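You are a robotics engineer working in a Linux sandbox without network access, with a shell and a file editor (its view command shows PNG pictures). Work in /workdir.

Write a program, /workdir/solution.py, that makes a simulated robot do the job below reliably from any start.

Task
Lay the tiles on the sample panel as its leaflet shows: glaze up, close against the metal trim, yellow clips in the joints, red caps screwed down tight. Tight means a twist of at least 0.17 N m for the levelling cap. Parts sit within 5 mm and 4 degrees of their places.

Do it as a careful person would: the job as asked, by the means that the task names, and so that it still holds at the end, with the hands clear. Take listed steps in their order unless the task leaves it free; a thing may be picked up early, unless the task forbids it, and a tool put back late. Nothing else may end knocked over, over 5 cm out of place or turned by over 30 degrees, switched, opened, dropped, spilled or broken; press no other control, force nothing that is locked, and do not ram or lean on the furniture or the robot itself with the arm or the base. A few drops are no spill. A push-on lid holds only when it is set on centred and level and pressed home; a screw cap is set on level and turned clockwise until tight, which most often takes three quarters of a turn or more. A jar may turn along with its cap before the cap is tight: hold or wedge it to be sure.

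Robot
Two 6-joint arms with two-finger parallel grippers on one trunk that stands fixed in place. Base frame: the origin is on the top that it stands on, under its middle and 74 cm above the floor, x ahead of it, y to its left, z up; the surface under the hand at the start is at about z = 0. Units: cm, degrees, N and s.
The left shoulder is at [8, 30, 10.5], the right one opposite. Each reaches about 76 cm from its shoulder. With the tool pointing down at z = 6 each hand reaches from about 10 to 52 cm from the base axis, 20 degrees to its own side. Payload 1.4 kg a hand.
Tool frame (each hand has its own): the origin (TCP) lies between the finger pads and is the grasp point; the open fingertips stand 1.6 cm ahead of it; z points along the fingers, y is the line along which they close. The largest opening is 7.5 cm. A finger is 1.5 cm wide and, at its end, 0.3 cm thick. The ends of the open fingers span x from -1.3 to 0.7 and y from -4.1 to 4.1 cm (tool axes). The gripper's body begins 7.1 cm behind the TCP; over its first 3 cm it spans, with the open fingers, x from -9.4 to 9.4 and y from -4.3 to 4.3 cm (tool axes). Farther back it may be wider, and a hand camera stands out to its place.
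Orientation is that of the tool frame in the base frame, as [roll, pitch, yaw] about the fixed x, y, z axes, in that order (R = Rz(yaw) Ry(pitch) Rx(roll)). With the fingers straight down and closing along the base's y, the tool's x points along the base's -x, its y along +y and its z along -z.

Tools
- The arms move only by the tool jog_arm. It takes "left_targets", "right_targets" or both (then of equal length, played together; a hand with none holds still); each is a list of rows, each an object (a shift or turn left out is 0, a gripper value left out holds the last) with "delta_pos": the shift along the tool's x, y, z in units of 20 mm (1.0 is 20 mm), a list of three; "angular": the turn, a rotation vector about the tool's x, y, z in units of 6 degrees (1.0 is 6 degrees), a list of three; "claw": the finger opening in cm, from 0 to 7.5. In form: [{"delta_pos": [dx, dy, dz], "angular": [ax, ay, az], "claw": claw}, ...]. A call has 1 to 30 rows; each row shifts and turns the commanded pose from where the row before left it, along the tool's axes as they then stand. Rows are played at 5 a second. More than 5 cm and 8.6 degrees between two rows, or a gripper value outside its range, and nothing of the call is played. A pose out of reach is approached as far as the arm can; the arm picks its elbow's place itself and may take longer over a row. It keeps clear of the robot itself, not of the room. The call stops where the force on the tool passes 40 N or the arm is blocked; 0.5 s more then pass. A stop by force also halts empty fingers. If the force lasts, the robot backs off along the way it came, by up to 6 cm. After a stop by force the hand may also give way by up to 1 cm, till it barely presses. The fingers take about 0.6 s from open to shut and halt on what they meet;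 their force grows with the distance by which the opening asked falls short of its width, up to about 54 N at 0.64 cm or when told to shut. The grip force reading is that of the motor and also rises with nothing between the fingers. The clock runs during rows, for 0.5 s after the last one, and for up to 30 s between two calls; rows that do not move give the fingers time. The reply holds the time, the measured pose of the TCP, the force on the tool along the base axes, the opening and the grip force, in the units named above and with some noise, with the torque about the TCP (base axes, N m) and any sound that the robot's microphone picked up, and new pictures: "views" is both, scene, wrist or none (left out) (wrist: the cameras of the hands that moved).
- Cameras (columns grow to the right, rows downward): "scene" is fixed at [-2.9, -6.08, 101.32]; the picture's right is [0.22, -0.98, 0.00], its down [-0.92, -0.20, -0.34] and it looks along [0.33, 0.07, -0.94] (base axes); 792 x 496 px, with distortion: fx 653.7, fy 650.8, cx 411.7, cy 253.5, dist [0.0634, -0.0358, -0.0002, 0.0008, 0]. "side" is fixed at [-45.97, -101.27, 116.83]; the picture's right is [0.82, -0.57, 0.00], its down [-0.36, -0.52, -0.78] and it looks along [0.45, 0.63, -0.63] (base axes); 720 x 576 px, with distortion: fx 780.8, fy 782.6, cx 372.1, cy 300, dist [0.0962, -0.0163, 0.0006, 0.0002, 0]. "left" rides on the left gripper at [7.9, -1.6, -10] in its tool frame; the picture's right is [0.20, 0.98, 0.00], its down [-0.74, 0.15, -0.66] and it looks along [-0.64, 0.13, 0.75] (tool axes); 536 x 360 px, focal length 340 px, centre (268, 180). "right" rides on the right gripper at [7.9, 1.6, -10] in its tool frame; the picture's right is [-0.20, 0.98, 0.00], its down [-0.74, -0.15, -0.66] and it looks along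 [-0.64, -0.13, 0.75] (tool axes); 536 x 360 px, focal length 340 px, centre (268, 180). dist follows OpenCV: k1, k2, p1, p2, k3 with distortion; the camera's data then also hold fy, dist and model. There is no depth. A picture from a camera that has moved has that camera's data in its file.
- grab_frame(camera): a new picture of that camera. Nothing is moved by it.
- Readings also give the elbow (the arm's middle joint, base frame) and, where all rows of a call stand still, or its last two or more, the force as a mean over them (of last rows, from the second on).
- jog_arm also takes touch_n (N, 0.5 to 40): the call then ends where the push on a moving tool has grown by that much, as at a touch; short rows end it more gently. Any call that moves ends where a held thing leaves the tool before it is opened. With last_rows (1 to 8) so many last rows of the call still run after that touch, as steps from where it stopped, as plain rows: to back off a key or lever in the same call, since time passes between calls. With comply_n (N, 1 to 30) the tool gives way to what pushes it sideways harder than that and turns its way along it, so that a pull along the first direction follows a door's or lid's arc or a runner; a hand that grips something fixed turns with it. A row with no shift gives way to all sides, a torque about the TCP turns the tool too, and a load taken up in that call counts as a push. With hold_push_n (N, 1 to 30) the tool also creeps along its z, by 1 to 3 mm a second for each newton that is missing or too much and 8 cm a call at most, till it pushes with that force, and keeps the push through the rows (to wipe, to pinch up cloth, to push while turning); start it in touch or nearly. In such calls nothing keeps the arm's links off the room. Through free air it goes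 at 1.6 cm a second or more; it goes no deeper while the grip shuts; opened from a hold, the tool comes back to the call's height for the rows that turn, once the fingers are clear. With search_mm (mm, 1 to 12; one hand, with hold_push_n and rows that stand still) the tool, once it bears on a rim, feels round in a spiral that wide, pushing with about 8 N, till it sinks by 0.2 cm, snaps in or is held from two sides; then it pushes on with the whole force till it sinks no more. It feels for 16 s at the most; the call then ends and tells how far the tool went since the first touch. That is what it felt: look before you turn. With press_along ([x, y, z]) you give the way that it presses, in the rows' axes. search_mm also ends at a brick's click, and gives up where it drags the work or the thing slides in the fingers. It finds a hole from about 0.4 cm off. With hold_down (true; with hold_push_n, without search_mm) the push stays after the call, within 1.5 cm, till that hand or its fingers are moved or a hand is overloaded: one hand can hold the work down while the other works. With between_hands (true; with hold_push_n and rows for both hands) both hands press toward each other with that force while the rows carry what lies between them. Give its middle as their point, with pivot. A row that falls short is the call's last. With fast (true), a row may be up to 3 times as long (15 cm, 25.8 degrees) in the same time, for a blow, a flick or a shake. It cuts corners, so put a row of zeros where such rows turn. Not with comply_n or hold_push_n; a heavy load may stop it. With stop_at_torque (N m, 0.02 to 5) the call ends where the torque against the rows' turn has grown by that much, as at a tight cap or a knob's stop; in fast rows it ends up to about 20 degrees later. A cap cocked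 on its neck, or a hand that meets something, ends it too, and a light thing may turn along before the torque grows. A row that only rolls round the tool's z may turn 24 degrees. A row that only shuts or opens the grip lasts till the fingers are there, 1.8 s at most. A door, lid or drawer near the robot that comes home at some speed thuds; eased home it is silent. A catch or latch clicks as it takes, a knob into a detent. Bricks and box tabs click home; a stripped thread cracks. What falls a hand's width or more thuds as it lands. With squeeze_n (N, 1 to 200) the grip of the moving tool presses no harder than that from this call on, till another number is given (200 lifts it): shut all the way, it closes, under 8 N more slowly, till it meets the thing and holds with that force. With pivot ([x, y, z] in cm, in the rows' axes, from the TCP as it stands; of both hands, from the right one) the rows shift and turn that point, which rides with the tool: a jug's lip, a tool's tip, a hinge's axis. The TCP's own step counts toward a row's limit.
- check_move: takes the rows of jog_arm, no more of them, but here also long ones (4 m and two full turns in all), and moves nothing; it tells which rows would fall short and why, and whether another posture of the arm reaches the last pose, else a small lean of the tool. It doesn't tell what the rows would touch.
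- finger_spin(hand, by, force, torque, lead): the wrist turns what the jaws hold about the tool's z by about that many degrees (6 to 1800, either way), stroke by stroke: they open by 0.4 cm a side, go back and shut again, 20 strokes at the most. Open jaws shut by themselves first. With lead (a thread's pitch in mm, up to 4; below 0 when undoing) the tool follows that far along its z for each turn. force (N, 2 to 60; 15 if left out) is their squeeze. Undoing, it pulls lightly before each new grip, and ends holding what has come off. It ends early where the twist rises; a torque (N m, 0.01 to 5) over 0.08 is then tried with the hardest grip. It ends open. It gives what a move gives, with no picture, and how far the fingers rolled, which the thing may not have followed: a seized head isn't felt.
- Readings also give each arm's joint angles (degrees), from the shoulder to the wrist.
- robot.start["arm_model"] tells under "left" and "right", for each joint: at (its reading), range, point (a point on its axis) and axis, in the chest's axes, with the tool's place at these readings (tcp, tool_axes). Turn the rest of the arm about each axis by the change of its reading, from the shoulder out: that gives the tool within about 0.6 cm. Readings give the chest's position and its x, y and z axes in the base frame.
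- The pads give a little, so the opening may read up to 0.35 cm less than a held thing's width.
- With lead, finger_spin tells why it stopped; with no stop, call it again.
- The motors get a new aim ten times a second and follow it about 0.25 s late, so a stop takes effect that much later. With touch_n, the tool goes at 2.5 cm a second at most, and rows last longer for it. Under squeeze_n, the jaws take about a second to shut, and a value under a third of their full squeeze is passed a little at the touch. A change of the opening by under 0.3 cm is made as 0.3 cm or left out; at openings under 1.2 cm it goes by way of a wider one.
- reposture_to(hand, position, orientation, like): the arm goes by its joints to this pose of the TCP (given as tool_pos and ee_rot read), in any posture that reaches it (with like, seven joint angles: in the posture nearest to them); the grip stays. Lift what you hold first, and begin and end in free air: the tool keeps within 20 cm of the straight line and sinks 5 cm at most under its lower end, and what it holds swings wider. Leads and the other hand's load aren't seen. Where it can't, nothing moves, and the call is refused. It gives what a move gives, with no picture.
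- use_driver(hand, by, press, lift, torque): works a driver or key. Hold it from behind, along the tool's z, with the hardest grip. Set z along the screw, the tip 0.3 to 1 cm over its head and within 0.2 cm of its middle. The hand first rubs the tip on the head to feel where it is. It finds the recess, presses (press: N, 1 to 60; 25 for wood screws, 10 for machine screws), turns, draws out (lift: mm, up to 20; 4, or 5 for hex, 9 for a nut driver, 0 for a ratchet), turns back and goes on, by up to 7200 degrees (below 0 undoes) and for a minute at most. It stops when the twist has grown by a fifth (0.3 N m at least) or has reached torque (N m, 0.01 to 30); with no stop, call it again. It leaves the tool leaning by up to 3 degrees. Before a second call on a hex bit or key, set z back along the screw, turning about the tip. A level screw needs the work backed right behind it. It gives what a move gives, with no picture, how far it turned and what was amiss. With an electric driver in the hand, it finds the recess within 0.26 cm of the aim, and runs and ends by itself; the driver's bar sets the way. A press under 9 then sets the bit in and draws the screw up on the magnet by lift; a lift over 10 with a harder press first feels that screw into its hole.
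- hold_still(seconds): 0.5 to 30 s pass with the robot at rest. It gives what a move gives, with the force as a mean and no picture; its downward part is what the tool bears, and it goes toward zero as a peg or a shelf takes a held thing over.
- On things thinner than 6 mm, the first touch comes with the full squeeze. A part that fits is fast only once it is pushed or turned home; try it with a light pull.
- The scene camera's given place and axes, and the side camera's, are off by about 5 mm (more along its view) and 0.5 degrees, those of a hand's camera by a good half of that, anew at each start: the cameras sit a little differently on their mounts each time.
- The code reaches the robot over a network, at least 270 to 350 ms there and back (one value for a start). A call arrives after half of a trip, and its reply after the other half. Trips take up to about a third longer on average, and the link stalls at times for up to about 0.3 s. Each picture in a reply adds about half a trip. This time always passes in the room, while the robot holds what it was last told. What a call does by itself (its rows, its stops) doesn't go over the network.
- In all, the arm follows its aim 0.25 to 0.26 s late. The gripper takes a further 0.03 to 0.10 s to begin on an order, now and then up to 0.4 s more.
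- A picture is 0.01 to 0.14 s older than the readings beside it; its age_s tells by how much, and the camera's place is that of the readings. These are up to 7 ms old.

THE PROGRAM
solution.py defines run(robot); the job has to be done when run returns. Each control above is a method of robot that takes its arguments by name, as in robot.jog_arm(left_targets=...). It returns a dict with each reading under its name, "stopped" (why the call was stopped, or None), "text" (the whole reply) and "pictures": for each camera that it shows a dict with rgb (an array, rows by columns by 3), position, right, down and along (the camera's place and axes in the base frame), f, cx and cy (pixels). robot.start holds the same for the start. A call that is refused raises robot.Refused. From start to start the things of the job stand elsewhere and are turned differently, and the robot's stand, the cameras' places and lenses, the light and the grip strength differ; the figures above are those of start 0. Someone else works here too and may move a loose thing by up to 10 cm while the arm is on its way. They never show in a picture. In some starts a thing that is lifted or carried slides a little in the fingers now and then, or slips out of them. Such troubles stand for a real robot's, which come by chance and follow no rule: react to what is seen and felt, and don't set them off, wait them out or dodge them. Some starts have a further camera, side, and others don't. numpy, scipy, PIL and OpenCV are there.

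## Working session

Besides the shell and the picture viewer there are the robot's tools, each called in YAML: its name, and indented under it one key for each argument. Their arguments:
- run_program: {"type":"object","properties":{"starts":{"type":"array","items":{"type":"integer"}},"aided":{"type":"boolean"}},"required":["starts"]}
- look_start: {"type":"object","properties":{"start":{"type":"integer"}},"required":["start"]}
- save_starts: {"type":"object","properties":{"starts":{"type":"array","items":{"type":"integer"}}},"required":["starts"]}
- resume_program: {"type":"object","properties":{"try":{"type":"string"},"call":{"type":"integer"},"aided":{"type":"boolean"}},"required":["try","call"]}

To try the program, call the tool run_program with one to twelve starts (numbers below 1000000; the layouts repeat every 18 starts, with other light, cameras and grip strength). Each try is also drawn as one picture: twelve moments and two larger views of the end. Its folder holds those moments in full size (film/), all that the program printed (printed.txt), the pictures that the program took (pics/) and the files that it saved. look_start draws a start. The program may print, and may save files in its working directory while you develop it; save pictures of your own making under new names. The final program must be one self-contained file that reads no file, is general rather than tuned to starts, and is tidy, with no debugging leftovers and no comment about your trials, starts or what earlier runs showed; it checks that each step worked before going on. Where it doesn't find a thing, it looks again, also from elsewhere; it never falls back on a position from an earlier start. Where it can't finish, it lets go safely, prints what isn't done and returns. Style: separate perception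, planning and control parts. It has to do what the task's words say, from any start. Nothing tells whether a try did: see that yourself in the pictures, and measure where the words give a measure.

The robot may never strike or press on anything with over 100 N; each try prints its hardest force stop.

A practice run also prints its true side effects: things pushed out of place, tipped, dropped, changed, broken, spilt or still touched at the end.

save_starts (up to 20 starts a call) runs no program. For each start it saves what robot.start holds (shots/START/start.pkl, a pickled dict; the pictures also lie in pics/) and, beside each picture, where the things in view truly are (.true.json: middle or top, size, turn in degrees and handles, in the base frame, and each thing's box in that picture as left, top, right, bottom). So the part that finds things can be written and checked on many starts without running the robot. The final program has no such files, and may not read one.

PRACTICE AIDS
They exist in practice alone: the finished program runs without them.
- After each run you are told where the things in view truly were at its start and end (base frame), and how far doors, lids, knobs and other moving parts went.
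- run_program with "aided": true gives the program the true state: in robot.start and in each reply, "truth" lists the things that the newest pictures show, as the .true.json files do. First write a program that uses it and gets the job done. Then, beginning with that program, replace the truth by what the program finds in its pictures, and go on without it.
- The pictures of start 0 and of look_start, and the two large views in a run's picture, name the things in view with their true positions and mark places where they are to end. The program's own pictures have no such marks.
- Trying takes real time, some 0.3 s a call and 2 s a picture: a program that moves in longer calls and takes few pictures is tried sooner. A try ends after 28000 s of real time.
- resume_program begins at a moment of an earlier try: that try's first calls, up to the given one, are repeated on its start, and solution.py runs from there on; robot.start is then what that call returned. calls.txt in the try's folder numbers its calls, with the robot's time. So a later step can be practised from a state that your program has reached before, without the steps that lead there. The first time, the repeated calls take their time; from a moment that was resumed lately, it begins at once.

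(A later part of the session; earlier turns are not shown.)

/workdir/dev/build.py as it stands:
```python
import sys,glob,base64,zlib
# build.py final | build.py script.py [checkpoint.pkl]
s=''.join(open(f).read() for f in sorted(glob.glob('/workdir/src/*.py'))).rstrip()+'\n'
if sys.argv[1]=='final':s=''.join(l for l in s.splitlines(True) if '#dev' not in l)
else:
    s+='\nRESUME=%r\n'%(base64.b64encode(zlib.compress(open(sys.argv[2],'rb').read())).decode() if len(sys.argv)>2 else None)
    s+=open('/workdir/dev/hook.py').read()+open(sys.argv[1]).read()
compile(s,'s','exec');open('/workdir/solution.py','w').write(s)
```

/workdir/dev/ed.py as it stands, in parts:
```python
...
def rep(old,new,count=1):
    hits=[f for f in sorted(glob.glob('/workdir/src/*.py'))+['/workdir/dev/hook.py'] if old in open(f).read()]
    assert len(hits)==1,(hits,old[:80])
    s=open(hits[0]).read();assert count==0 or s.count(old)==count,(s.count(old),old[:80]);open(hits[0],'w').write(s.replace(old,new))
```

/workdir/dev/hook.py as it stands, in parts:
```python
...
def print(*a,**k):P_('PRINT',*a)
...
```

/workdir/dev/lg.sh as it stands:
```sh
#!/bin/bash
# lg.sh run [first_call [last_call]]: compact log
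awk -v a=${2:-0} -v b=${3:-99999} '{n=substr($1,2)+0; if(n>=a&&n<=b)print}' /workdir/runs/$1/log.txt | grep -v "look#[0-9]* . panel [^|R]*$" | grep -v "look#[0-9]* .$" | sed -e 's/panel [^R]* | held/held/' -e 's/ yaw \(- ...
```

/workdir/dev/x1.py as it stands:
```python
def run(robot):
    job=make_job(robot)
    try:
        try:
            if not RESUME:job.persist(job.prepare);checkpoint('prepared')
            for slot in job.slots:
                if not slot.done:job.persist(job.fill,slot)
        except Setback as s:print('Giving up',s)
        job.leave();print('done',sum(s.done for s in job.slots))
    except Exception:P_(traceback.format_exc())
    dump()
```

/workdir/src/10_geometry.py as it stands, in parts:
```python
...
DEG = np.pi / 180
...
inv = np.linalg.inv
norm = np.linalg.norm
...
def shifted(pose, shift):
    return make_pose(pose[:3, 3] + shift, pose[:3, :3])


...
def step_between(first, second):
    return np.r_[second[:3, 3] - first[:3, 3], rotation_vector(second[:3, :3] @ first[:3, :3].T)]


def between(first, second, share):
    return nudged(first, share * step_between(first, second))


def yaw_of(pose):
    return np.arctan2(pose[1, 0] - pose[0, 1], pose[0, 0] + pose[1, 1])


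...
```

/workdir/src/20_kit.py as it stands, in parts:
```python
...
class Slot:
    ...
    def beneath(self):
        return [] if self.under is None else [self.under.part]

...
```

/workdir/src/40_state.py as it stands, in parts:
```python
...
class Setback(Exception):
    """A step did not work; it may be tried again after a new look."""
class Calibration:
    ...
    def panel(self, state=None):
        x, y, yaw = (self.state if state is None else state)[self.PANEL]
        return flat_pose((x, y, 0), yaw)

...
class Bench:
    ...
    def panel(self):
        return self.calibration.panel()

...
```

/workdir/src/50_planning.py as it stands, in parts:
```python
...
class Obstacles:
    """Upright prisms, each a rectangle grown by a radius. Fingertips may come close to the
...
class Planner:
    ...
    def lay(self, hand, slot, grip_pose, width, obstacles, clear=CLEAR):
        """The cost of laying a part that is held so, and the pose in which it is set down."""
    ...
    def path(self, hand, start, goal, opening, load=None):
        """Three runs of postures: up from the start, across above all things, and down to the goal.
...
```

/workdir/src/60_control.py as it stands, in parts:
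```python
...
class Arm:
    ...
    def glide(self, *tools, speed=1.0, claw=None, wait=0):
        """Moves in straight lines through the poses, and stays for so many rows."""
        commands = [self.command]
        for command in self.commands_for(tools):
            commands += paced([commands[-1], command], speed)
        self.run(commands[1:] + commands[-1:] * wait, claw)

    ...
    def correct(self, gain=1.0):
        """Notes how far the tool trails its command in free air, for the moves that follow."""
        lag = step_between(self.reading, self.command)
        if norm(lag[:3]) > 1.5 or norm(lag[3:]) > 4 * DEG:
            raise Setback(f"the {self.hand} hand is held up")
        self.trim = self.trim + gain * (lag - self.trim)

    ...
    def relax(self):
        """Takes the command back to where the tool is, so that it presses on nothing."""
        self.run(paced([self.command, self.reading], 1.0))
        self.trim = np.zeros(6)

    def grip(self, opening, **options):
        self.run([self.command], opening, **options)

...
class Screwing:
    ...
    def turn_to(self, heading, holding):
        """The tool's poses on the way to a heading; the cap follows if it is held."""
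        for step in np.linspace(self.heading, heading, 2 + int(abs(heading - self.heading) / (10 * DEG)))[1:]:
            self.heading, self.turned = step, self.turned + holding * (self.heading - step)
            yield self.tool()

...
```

```bash
cd /workdir && python dev/tr.py runs/021_start0 447 472 | awk '$2=="jog_ar"' | sed -e 's/ T \[.*//' -e "s/{'stop_at_torque': 0.14}/S/" | cut -c1-150; python - <<'E'
import pickle,numpy as np
np.set_printoptions(precision=4,suppress=True,linewidth=200)
T=pickle.load(open('/workdir/runs/021_start0/trace.pkl','rb'))
for n,c,k,r,cm in T:
    if n in(448,450):
        print(n,[l for l in r['text'].split('\n') if not l.startswith(('left_','right_','time','chest'))])
        print(np.array([w['delta_pos']+w['angular'] for w in k['left_targets']])[[0,1,2,3,12,13,24,25]])
E
```

```text
447 jog_ar l 1  0.0 t 905.3 [41.94, 4.14, 8.67] [-177.8, 8.6, -108.3] lag [-0.08  0.13  0.2 ] [ 0.1 -0.3 -0.4] F [0.7, -1.0, 0.7]
448 jog_ar l 26 S  t 911.3 [41.72, 4.71, 8.49] [178.6, 12.0, 71.3] lag [0.1  0.19 0.17] [ 0.2 -0.6 -0.7] F [3.1, -1.7, 0.8]
449 jog_ar l 1  4.3 t 912.5 [41.79, 4.84, 8.45] [178.6, 11.7, 71.4] lag [0.03 0.06 0.21] [-0.1 -0.5 -0.8] F [0.7, 0.5, 0.9]
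450 jog_ar l 26  4.3 t 918.6 [42.06, 4.12, 8.82] [-177.4, 8.7, -108.8] lag [-0.2   0.15 -0.1 ] [0.1 0.1 0.2] F [-2.6, 2.5, -1.6]
451 jog_ar l 1   t 919.6 [41.95, 4.2, 8.53] [-177.7, 8.7, -108.0] lag [-0.28  0.1  -0.2 ] [ 0.   0.4 -0.1] F [2.1, -1.8, 0.9]
452 jog_ar l 1  0.0 t 921.3 [41.86, 4.16, 8.32] [-178.0, 8.7, -108.1] lag [-0.19  0.14  0.01] [-0.1  0.1 -0. ] F [1.3, 0.4, 1.7]
453 jog_ar l 26 S  t 927.4 [41.76, 4.77, 8.2] [178.8, 12.2, 71.8] lag [-0.13  0.15 -0.08] [ 0.4 -0.3 -0.6] F [1.1, -2.1, 1.4]
454 jog_ar l 1  4.3 t 928.6 [41.84, 4.8, 8.18] [178.6, 12.1, 71.6] lag [-0.21  0.12 -0.06] [ 0.3 -0.1 -0.4] F [0.7, -0.2, -0.4]
455 jog_ar l 26  4.3 t 934.7 [41.98, 4.19, 8.23] [-177.9, 8.6, -108.0] lag [-0.31  0.11 -0.05] [ 0.1  0.2 -0.1] F [1.5, -1.8, 1.5]
456 jog_ar l 1   t 935.7 [41.88, 4.06, 8.22] [-177.9, 8.6, -108.2] lag [-0.33  0.2  -0.01] [ 0.   0.3 -0.1] F [1.6, -1.0, 0.4]
457 jog_ar l 1  0.0 t 936.9 [41.84, 4.16, 8.14] [-178.2, 8.6, -108.1] lag [-0.29  0.1   0.07] [-0.1  0.  -0.3] F [-0.2, 0.1, -0.3]
458 jog_ar l 26 S  t 943.0 [41.75, 4.81, 7.93] [179.1, 12.1, 71.5] lag [-0.23  0.08  0.07] [ 0.1 -0.4 -0.5] F [-0.7, 1.6, -0.1]
459 jog_ar l 1  4.3 t 944.0 [41.8, 4.8, 7.97] [178.9, 11.9, 71.5] lag [-0.28  0.09  0.03] [ 0.  -0.2 -0.5] F [1.0, -0.9, 0.0]
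460 jog_ar l 26  4.3 t 950.1 [41.99, 4.05, 7.93] [-178.0, 8.4, -108.3] lag [-0.44  0.21  0.13] [ 0.2  0.2 -0. ] F [2.2, -0.5, 0.8]
461 jog_ar l 1   t 951.1 [41.94, 4.1, 7.96] [-178.1, 8.5, -108.3] lag [-0.51  0.26  0.26] [ 0.2  0.  -0. ] F [0.8, -0.1, 0.3]
462 jog_ar l 1  0.0 t 952.9 [41.84, 4.16, 7.98] [-178.5, 8.6, -108.2] lag [-0.41  0.2   0.24] [-0.1 -0.3 -0.2] F [-0.7, 0.5, 0.3]
463 jog_ar l 26 S  t 958.9 [41.71, 4.76, 7.78] [179.2, 11.9, 71.6] lag [-0.32  0.22  0.23] [ 0.  -0.5 -0.5] F [-1.9, 1.4, 0.0]
464 jog_ar l 1  4.3 t 960.2 [41.75, 4.78, 7.79] [179.1, 11.8, 71.6] lag [-0.36  0.2   0.22] [-0.  -0.4 -0.5] F [-1.2, -0.1, -0.6]
465 jog_ar l 26  4.3 t 966.4 [41.9, 3.96, 8.28] [-177.8, 8.6, -108.4] lag [-0.47  0.4  -0.21] [0.2 0.4 0.1] F [3.3, -2.6, 0.6]
466 jog_ar l 1   t 967.4 [41.76, 4.27, 7.55] [-178.6, 8.8, -108.3] lag [-0.38  0.26  0.22] [-0.3 -0.1  0.1] F [0.7, -0.2, 0.8]
467 jog_ar l 1   t 968.6 [41.86, 4.09, 7.91] [-178.1, 8.5, -108.2] lag [-0.4   0.35  0.18] [-0.2 -0.2  0. ] F [2.9, -2.4, 1.1]
468 jog_ar l 1  0.0 t 970.3 [41.89, 4.2, 7.9] [-178.1, 8.3, -108.1] lag [-0.43  0.24  0.19] [-0.  -0.2 -0.1] F [-0.1, -0.2, 0.2]
469 jog_ar l 26 S  t 976.4 [41.75, 4.8, 7.74] [178.8, 12.5, 72.0] lag [-0.32  0.26  0.14] [ 0.3 -0.5 -0.9] F [1.3, -0.7, -0.2]
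470 jog_ar l 1  4.3 t 977.6 [41.87, 4.78, 7.92] [178.7, 12.6, 72.0] lag [-0.44  0.28 -0.04] [ 0.5 -0.5 -0.9] F [-0.9, 0.7, -0.6]
471 jog_ar l 26  4.3 t 983.6 [42.13, 4.05, 8.05] [-177.4, 8.3, -108.2] lag [-0.67  0.39 -0.11] [0.2 0.4 0.1] F [0.0, -1.1, 0.2]
472 jog_ar l 1   t 984.9 [41.89, 4.31, 7.75] [-178.2, 8.5, -107.9] lag [-0.69  0.22 -0.04] [ 0.1  0.2 -0.3] F [3.7, -1.4, 0.1]
448 ["left joints allow a turn about the tool's z of: [40.0, -200.0]"]
[[ 0.003   0.0091 -0.0001  0.1071  0.0027  0.5932]
 [ 0.0065  0.018  -0.0002  0.2142  0.0053  1.1864]
 [ 0.0061  0.0182  0.0002  0.2141  0.005   1.1864]
 [ 0.0056  0.0185  0.0005  0.214   0.0048  1.1865]
 [ 0.0067  0.0191  0.0028  0.213   0.0053  1.1866]
 [ 0.007   0.0189  0.003   0.2131  0.0055  1.1866]
 [ 0.0066  0.0176  0.004   0.2143  0.0052  1.1864]
 [ 0.0034  0.0067  0.0015  0.0857  0.0021  0.4746]]
450 ["left joints allow a turn about the tool's z of: [40.0, -10.0]"]
[[-0.0043 -0.0083 -0.0002 -0.1072 -0.0026 -0.5932]
 [-0.0081 -0.0168 -0.0005 -0.2145 -0.0052 -1.1864]
 [-0.0083 -0.0168 -0.0007 -0.2144 -0.0053 -1.1864]
 [-0.0087 -0.0166 -0.0007 -0.2143 -0.0054 -1.1864]
 [-0.0087 -0.0179  0.0004 -0.2131 -0.0055 -1.1866]
 [-0.0084 -0.0181  0.0005 -0.213  -0.0053 -1.1866]
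 [-0.0083 -0.0169  0.0035 -0.2142 -0.0053 -1.1864]
 [-0.0026 -0.0071  0.0013 -0.0857 -0.0021 -0.4746]]
```

```bash
cd /workdir && cat dev/ed.py && python - <<'E'
import sys;sys.path.insert(0,'/workdir/dev')
from ed import rep
rep('''                self.command = self.reading
                if self.load is not None and''','''                self.command, self.trim = self.reading, np.zeros(6)
                if self.load is not None and''')
rep('''        self.correct(0.5)

''','''        self.command = between(self.command, self.reading, 0.3)
        self.correct(0.3)

''')
rep('''    """Turns a cap clockwise about its stem, in strokes between the first and the last of some headings."""

    STEP = 3 * DEG

    def __init__(self, arm, place, level, lean, headings):
        self.arm, self.place, self.start_level, self.lean = arm, place, level, lean
''','''    """Turns a cap clockwise about its stem, in strokes between the first and the last of some headings.
    The tiles give way a little under a tight cap, so the hand then bears towards the far trim."""

    STEP, LEAD = 3 * DEG, 0.7

    def __init__(self, arm, place, level, lean, headings, to_trim):
        self.arm, self.place, self.start_level, self.lean, self.to_trim = arm, place, level, lean, to_trim
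''')
rep('''        twists = [0.0]
        while self.heading > self.last and twists[-1] < twist and (len(twists) < 7 or max(twists[-6:]) > 0.12):
            self.arm.glide(*self.turn_to(self.heading - self.STEP, True), wait=3)
            twists.append(self.arm.twist)
        if max(twists) > 0.12:
            self.arm.glide(*self.turn_to(self.heading + yaw_of(self.arm.reading @ inv(self.arm.command)) + self.STEP, False))
        return max(twists)

    def ease_off(self, opening):
        self.arm.grip(opening)
''','''        twists, lead = [0.0], self.LEAD * self.to_trim
        while self.heading > self.last and twists[-1] < twist and (len(twists) < 7 or max(twists[-6:]) > 0.12):
            tools = self.turn_to(self.heading - self.STEP, True)
            self.arm.glide(*(shifted(tool, lead * (max(twists) > 0.12)) for tool in tools), wait=3)
            twists.append(self.arm.twist)
        if max(twists) > 0.12:
            unwound = self.heading + yaw_of(self.arm.reading @ inv(self.arm.command)) + 0.7 * self.STEP
            self.arm.glide(*(shifted(tool, lead) for tool in self.turn_to(unwound, False)), wait=2)
            self.arm.relax()
        return max(twists)
''')
rep("level, lean, headings)\n        peak","level, lean, headings, self.bench.panel[:3, 0])\n        peak")
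rep("screw.ease_off(self.AROUND_CAP)","arm.grip(self.AROUND_CAP)")
rep('''    def lay(self, hand, slot, grip_pose, width, obstacles, clear=CLEAR):
        """The cost of laying a part that is held so, and the pose in which it is set down."""
''','''    def lay(self, hand, slot, grip_pose, width, obstacles, clear=CLEAR, near=None):
        """The cost of laying a part that is held so, and the pose in which it is set down; if a
        pose is given, one that is turned little from it."""
''')
rep("options.append((cost + short, pose))","options.append((cost + short + (0 if near is None else 9 * norm(step_between(near, pose)[3:])), pose))")
rep('''        local = None
        for _ in range(3):
            option = self.planner.lay(arm.hand, slot, inv(arm.in_hand), arm.opening, Obstacles(self.bench, slot.beneath()), 0.1)
            if option is None:
                raise Setback(f"the {slot.kind.name} cannot be laid as it is held")
            local, former = inv(self.bench.panel) @ option[1], local
            off = step_between(self.bench.panel @ shifted(local, offset), arm.load.pose)
            if former is not None and norm(off[:3]) < 1.0 and norm(off[3:]) < 6 * DEG:
                return local
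''','''        pose = None
        for arrived in (False, True, True, True):
            obstacles = Obstacles(self.bench, slot.beneath())
            option = self.planner.lay(arm.hand, slot, inv(arm.in_hand), arm.opening, obstacles, 0.1, pose)
            if option is None:
                raise Setback(f"the {slot.kind.name} cannot be laid as it is held")
            pose, local = option[1], inv(self.bench.panel) @ option[1]
            off = step_between(self.bench.panel @ shifted(local, offset), arm.load.pose)
            if arrived and norm(off[:3]) < 1.0 and norm(off[3:]) < 6 * DEG:
                return local
''')
E
python dev/build.py dev/x1.py runs/021_start0/ck_424.pkl
```

```text
import glob
def rep(old,new,count=1):
    hits=[f for f in sorted(glob.glob('/workdir/src/*.py'))+['/workdir/dev/hook.py'] if old in open(f).read()]
    assert len(hits)==1,(hits,old[:80])
    s=open(hits[0]).read();assert count==0 or s.count(old)==count,(s.count(old),old[:80]);open(hits[0],'w').write(s.replace(old,new))
```

resume_program:
  try: "021_start0"
  call: 424
  aided: true

```text
start 0: the program ran to its end; ended at 1347 s after 199 calls; force stops 0; side effects: none; picture: runs/022_start0/film.png
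truly, at the start (base frame, cm): tile sample panel middle [38.5, 9.5, 2.7], turned -90.0 degrees; green brick tile middle [46.0, 37.0, 2.2], turned -90.0 degrees; white brick tile middle [46.0, -18.0, 2.2], turned -90.0 degrees; white brick tile middle [37.8, -18.0, 2.2], turned -90.0 degrees; green brick tile middle [37.8, 37.0, 2.2], turned -90.0 degrees; green brick tile middle [29.6, 37.0, 2.2], turned -90.0 degrees; white brick tile middle [29.6, -18.0, 2.2], turned -90.0 degrees; levelling clip middle [19.6, 35.0, 2.9], turned 61.0 degrees; levelling clip middle [23.0, 27.5, 2.9], turned -90.0 degrees; levelling clip middle [24.2, 22.5, 2.9], turned -28.0 degrees; levelling clip middle [17.9, 17.9, 2.5], turned 113.0 degrees; levelling cap middle [18.3, 5.3, 2.1], turned -112.0 degrees; levelling cap middle [18.7, -2.3, 2.2], turned -138.0 degrees; levelling cap middle [23.0, -8.5, 2.4], turned -90.0 degrees; levelling cap middle [11.9, -15.2, 1.5], turned 164.0 degrees; tile sample kit board middle [34.5, 9.5, 0.9], turned -90.0 degrees
truly, at the end (base frame, cm): tile sample panel middle [38.6, 9.6, 2.7], turned -90.0 degrees; green brick tile middle [33.9, 17.2, 3.9], turned 89.0 degrees; white brick tile middle [44.6, 2.0, 3.9], turned -90.0 degrees; white brick tile middle [34.1, 2.1, 3.9], turned -91.0 degrees; green brick tile middle [39.3, 1.8, 3.9], turned 91.0 degrees; green brick tile middle [44.6, 17.2, 3.9], turned 90.0 degrees; white brick tile middle [39.3, 17.2, 3.9], turned -88.0 degrees; levelling clip middle [42.0, 4.9, 5.1], turned -92.0 degrees; levelling clip middle [36.7, 14.2, 5.1], turned -93.0 degrees; levelling clip middle [42.0, 20.2, 5.1], turned -93.0 degrees; levelling clip middle [36.8, -1.1, 5.1], turned 87.0 degrees; levelling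 cap middle [36.7, 14.2, 5.8], turned -94.0 degrees; levelling cap middle [42.0, 20.2, 5.8], turned -100.0 degrees; levelling cap middle [42.0, 4.9, 5.8], turned -85.0 degrees; levelling cap middle [36.8, -1.1, 5.8], turned 180.0 degrees; wax tin middle [23.0, 73.5, 1.0], turned -90.0 degrees
[623 1347] PRINT done 14
```

```bash
cd /workdir && python dev/hist.py 022_start0 | grep -E "T[123]|PANEL|END" | cut -c1-200; dev/lg.sh 022_start0 | grep -E "strain|PRINT|relax"
```

```text
425 PANEL 38.5 9.6 -90 T3L(0 -0.1 0) T1R(0 0 0) T3R(0.1 0 0) T2R(0.2 -0.3 1) T1L(0 -0.1 0) T2L(-0.1 -0.1 1) c1R(0.1 -0.1 0) c2L(0 -0.1 0) c1L(0 -0.1 -3) c2R(0.3 -0.2 0)
437 T2R(0.1 -0.3 1)
443 T1R(0.1 0 0) c1R(0.2 -0.2 0)
463 T2R(0.1 -0.2 1) c1R(0.1 -0.1 -3 tilt1)
475 T2R(0.1 -0.2 2) c1R(0.1 -0.1 -3) c2R(0.2 -0.1 1)
476 T1R(0 0 -1) T2R(0.1 -0.2 1)
477 T3L(0 0 0) T2R(0.1 -0.2 0) c1R(0.1 -0.1 -4) c2R(0.2 -0.1 0)
478 T1R(0 0 -1 tilt1) T2R(0 -0.1 0 tilt1) c1R(0.1 -0.1 -4 tilt1) c2R(0.1 -0.1 0)
480 PANEL 38.6 9.6 -90 T3L(-0.1 0 0) T1R(-0.1 0 -1 tilt1) T3R(0 0 0) T2R(-0.1 -0.1 -1 tilt1) T1L(-0.1 -0.1 0) c1R(0 -0.1 -4 tilt1) c2L(-0.1 -0.1 0) c1L(-0.1 -0.1 -3) c2R(0 -0.1 0)
481 T3R(-0.1 0 -1) c2R(-0.1 -0.1 -1)
483 T1R(0 0 0 tilt1) T2R(0 -0.1 0 tilt1) c1R(0.1 -0.1 -3 tilt1)
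485 T1R(0 0 0) T2R(0 -0.1 0) c1R(0 -0.1 -3)
504 T3L(-0.1 0 0 tilt1) T1L(-0.1 -0.1 0 tilt1) T2L(-0.1 -0.1 1 tilt1) c2L(0 -0.1 0 tilt3) c1L(0 -0.1 -3 tilt1)
506 T3L(-0.1 0 0) T1L(-0.1 -0.1 0) T2L(-0.1 -0.1 1) c2L(0 -0.1 1) c1L(-0.1 -0.1 -3)
521 T3L(-0.1 -0.1 0) c2L(0 -0.1 -3 tilt1)
525 T3L(-0.1 -0.1 -1) c2L(-0.1 -0.1 -3)
526 T3L(-0.2 -0.1 -1) T2L(-0.2 -0.1 1) c2L(-0.1 -0.1 -2)
528 T2L(-0.1 -0.1 1) c2L(0 -0.1 -1 tilt1)
532 T1L(0 -0.1 0) c2L(0 -0.1 -1)
538 T1L(-0.1 -0.1 0)
539 T1L(0 -0.1 0)
540 T3L(-0.2 -0.1 -1 tilt1) T1L(0 -0.1 0 tilt1) T2L(-0.1 -0.1 1 tilt1) c2L(0 -0.1 -3 tilt1) c1L(0 -0.1 -3 tilt1)
541 T3L(-0.1 -0.1 -1 tilt1) T2L(0 -0.1 1 tilt1)
544 T2L(0 -0.1 2 tilt1)
548 T3L(-0.1 -0.1 -1) T1L(0 -0.1 0) T2L(0 -0.1 2) c2L(0.1 -0.1 -3) c1L(0 -0.1 -3)
566 T3R(0 0 -1) c2R(0 -0.1 2 tilt1)
584 T3R(0 0.1 -1) c1L(0.1 -0.1 -2) c2R(0 -0.1 -3 tilt1)
594 T3L(-0.1 -0.1 0) c2R(0.1 -0.1 -3)
600 T3R(0 0.1 0) c2R(0.1 -0.1 -3)
605 T3R(0 0.1 -1) T2R(0 -0.2 0) c1R(0 -0.1 -2)
607 T3R(0.1 0.2 -1) c1R(0.1 -0.1 -3)
610 T3L(-0.1 -0.1 -1) T1R(0 0 0 tilt1) T3R(0.1 0.2 -1 tilt1) T2R(0 -0.2 0 tilt1) c1R(0.1 -0.1 -3 tilt1) c1L(0.1 -0.1 -3) c2R(0.1 -0.1 -3 tilt1)
611 T2R(0.1 -0.2 0 tilt1) c2R(0.2 -0.1 -3 tilt1)
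614 T3R(0.1 0.2 -2 tilt1)
615 T3R(0.1 0.1 -1 tilt1) T2R(0.1 -0.2 1 tilt1) c1R(0.1 -0.1 -2 tilt1)
617 T1R(0 0 0) T3R(0.1 0.1 -1) T2R(0 -0.2 1) c1R(0.1 -0.1 -2) c2R(0.2 -0.1 -3)
END T1L(0 -0.1 0) T1R(0 0 0) T2L(0 -0.1 2) T2R(0 -0.2 1) T3L(-0.1 -0.1 -1) T3R(0.1 0.1 -1) c1L(0.1 -0.1 -3) c1R(0.1 -0.1 -2) c2L(0.1 -0.1 -3) c2R(0.2 -0.1 -3)
[437 889] relax lag [-0.08 -0.02 -0.32 -0.16 0.33 -0.35] F [0.5, 0.2, 2.9] load at [-5.15 -19.86 5.21]
[483 1013] relax lag [0.72 -0.08 -0.08 -0.14 -1.46 0.81] F [0.6, -0.3, 0.5] load at [-5.37 -20.03 4.56]
[484 1014] strain from 48 to 32 turned 1123 peak 0.44
[504 1054] relax lag [0.2 -0.06 0.05 -0.27 -0.72 -0.04] F [1.0, 0.2, 1.7] load at [-10.57 -10.55 5.27]
[546 1173] relax lag [0.57 -0.03 -0.18 0.14 -1.04 1.19] F [-1.0, 1.3, 0.4] load at [-10.47 -10.61 4.43]
[547 1174] strain from 72 to 54 turned 1122 peak 0.40
[567 1207] relax lag [0.04 -0.03 -0.59 0.06 0.21 -0.26] F [1.1, -0.7, 4.1] load at [-10.42 -25.83 5.34]
[615 1332] relax lag [0.41 -0.08 0. -0.28 -0.9 1.1] F [-0.5, 1.3, 0.2] load at [-10.47 -25.92 4.51]
[616 1333] strain from 48 to 26 turned 1119 peak 0.38
[619 1337] relax lag [0.03 0.02 -0.07 0.13 0.18 0.13] F [-1.3, 0.7, -0.5] load at [-10.47 -25.94 6.57]
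[623 1347] PRINT done 14
```

```bash
cd /workdir && python - <<'E'
import pickle,numpy as np
T=pickle.load(open('/workdir/runs/022_start0/trace.pkl','rb'))
for n,c,k,r,cm in T:
    if 474<=n<=487 or 538<=n<=549:
        th=r.get('truth') or []
        p=(42,4.9) if n<500 else (36.7,14.2)
        o=[(t['name'][-4:],t['yaw'],t['centre'][2]) for t in th if 'levelling' in t['name'] and np.hypot(t['centre'][0]-p[0],t['centre'][1]-p[1])<1]
        print(n,o,r.get('left_torque'),r.get('left_ee_rot'))
E
python dev/build.py dev/x1.py
```

```text
474 [('clip', -92.0, 5.1), (' cap', -47.0, 5.8)] [0.12, 0.06, 0.03] [-178.0, 8.3, -107.9]
475 [('clip', -93.0, 5.1), (' cap', -69.0, 5.8)] [0.13, -0.07, -0.05] [-177.7, 9.1, -130.6]
476 [('clip', -93.0, 5.1), (' cap', -71.0, 5.8)] [-0.04, -0.09, 0.08] [-177.7, 9.2, -132.6]
477 [('clip', -94.0, 5.2), (' cap', -73.0, 5.8)] [-0.07, -0.06, 0.17] [-177.7, 9.3, -134.8]
478 [('clip', -94.0, 5.2), (' cap', -77.0, 5.9)] [-0.02, -0.07, 0.19] [-178.3, 8.7, -138.4]
479 [('clip', -94.0, 5.2), (' cap', -79.0, 5.9)] [0.0, -0.07, 0.26] [-178.2, 8.7, -140.9]
480 [('clip', -94.0, 5.3), (' cap', -82.0, 5.9)] [0.04, -0.06, 0.32] [-178.2, 8.8, -143.5]
481 [('clip', -94.0, 5.3), (' cap', -85.0, 5.9)] [0.12, -0.04, 0.35] [-178.1, 8.8, -146.2]
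482 [('clip', -94.0, 5.3), (' cap', -87.0, 5.9)] [0.14, -0.06, 0.44] [-178.1, 8.8, -148.7]
483 [('clip', -93.0, 5.3), (' cap', -86.0, 5.9)] [-0.07, -0.04, -0.03] [-178.1, 8.8, -147.4]
484 [('clip', -93.0, 5.3), (' cap', -86.0, 5.9)] [0.1, -0.15, -0.02] [-178.0, 8.7, -147.6]
485 [('clip', -93.0, 5.1), (' cap', -86.0, 5.8)] [0.0, 0.01, -0.02] [-178.1, 8.6, -147.5]
486 [('clip', -93.0, 5.1), (' cap', -86.0, 5.8)] None None
487 [('clip', -93.0, 5.1), (' cap', -86.0, 5.8)] [-0.01, -0.02, 0.0] [-177.9, 8.7, -147.6]
538 [('clip', -93.0, 5.1), (' cap', -77.0, 5.8)] [0.01, -0.06, 0.11] [-178.1, -1.2, -108.0]
539 [('clip', -93.0, 5.1), (' cap', -79.0, 5.8)] [-0.08, -0.26, 0.13] [-178.2, -1.1, -111.0]
540 [('clip', -93.0, 5.3), (' cap', -82.0, 6.0)] [-0.2, -0.25, 0.16] [-178.8, -1.3, -113.9]
541 [('clip', -93.0, 5.3), (' cap', -85.0, 6.0)] [0.0, -0.27, 0.23] [-178.9, -1.3, -116.4]
542 [('clip', -93.0, 5.3), (' cap', -87.0, 6.0)] [0.14, -0.02, 0.28] [-178.7, -1.4, -118.7]
543 [('clip', -94.0, 5.3), (' cap', -90.0, 6.0)] [-0.02, -0.19, 0.34] [-178.8, -1.3, -121.6]
544 [('clip', -94.0, 5.3), (' cap', -93.0, 6.0)] [-0.02, -0.19, 0.37] [-178.8, -1.3, -124.3]
545 [('clip', -94.0, 5.3), (' cap', -95.0, 6.0)] [0.01, -0.2, 0.4] [-178.8, -1.4, -126.9]
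546 [('clip', -93.0, 5.3), (' cap', -95.0, 5.9)] [-0.19, -0.23, -0.04] [-178.6, -1.3, -126.0]
547 [('clip', -93.0, 5.2), (' cap', -94.0, 5.9)] [0.03, -0.29, 0.04] [-178.6, -1.5, -125.9]
548 [('clip', -93.0, 5.1), (' cap', -94.0, 5.8)] [-0.02, -0.02, 0.01] [-178.5, -1.4, -126.0]
549 [('clip', -93.0, 5.1), (' cap', -94.0, 5.8)] None None
```

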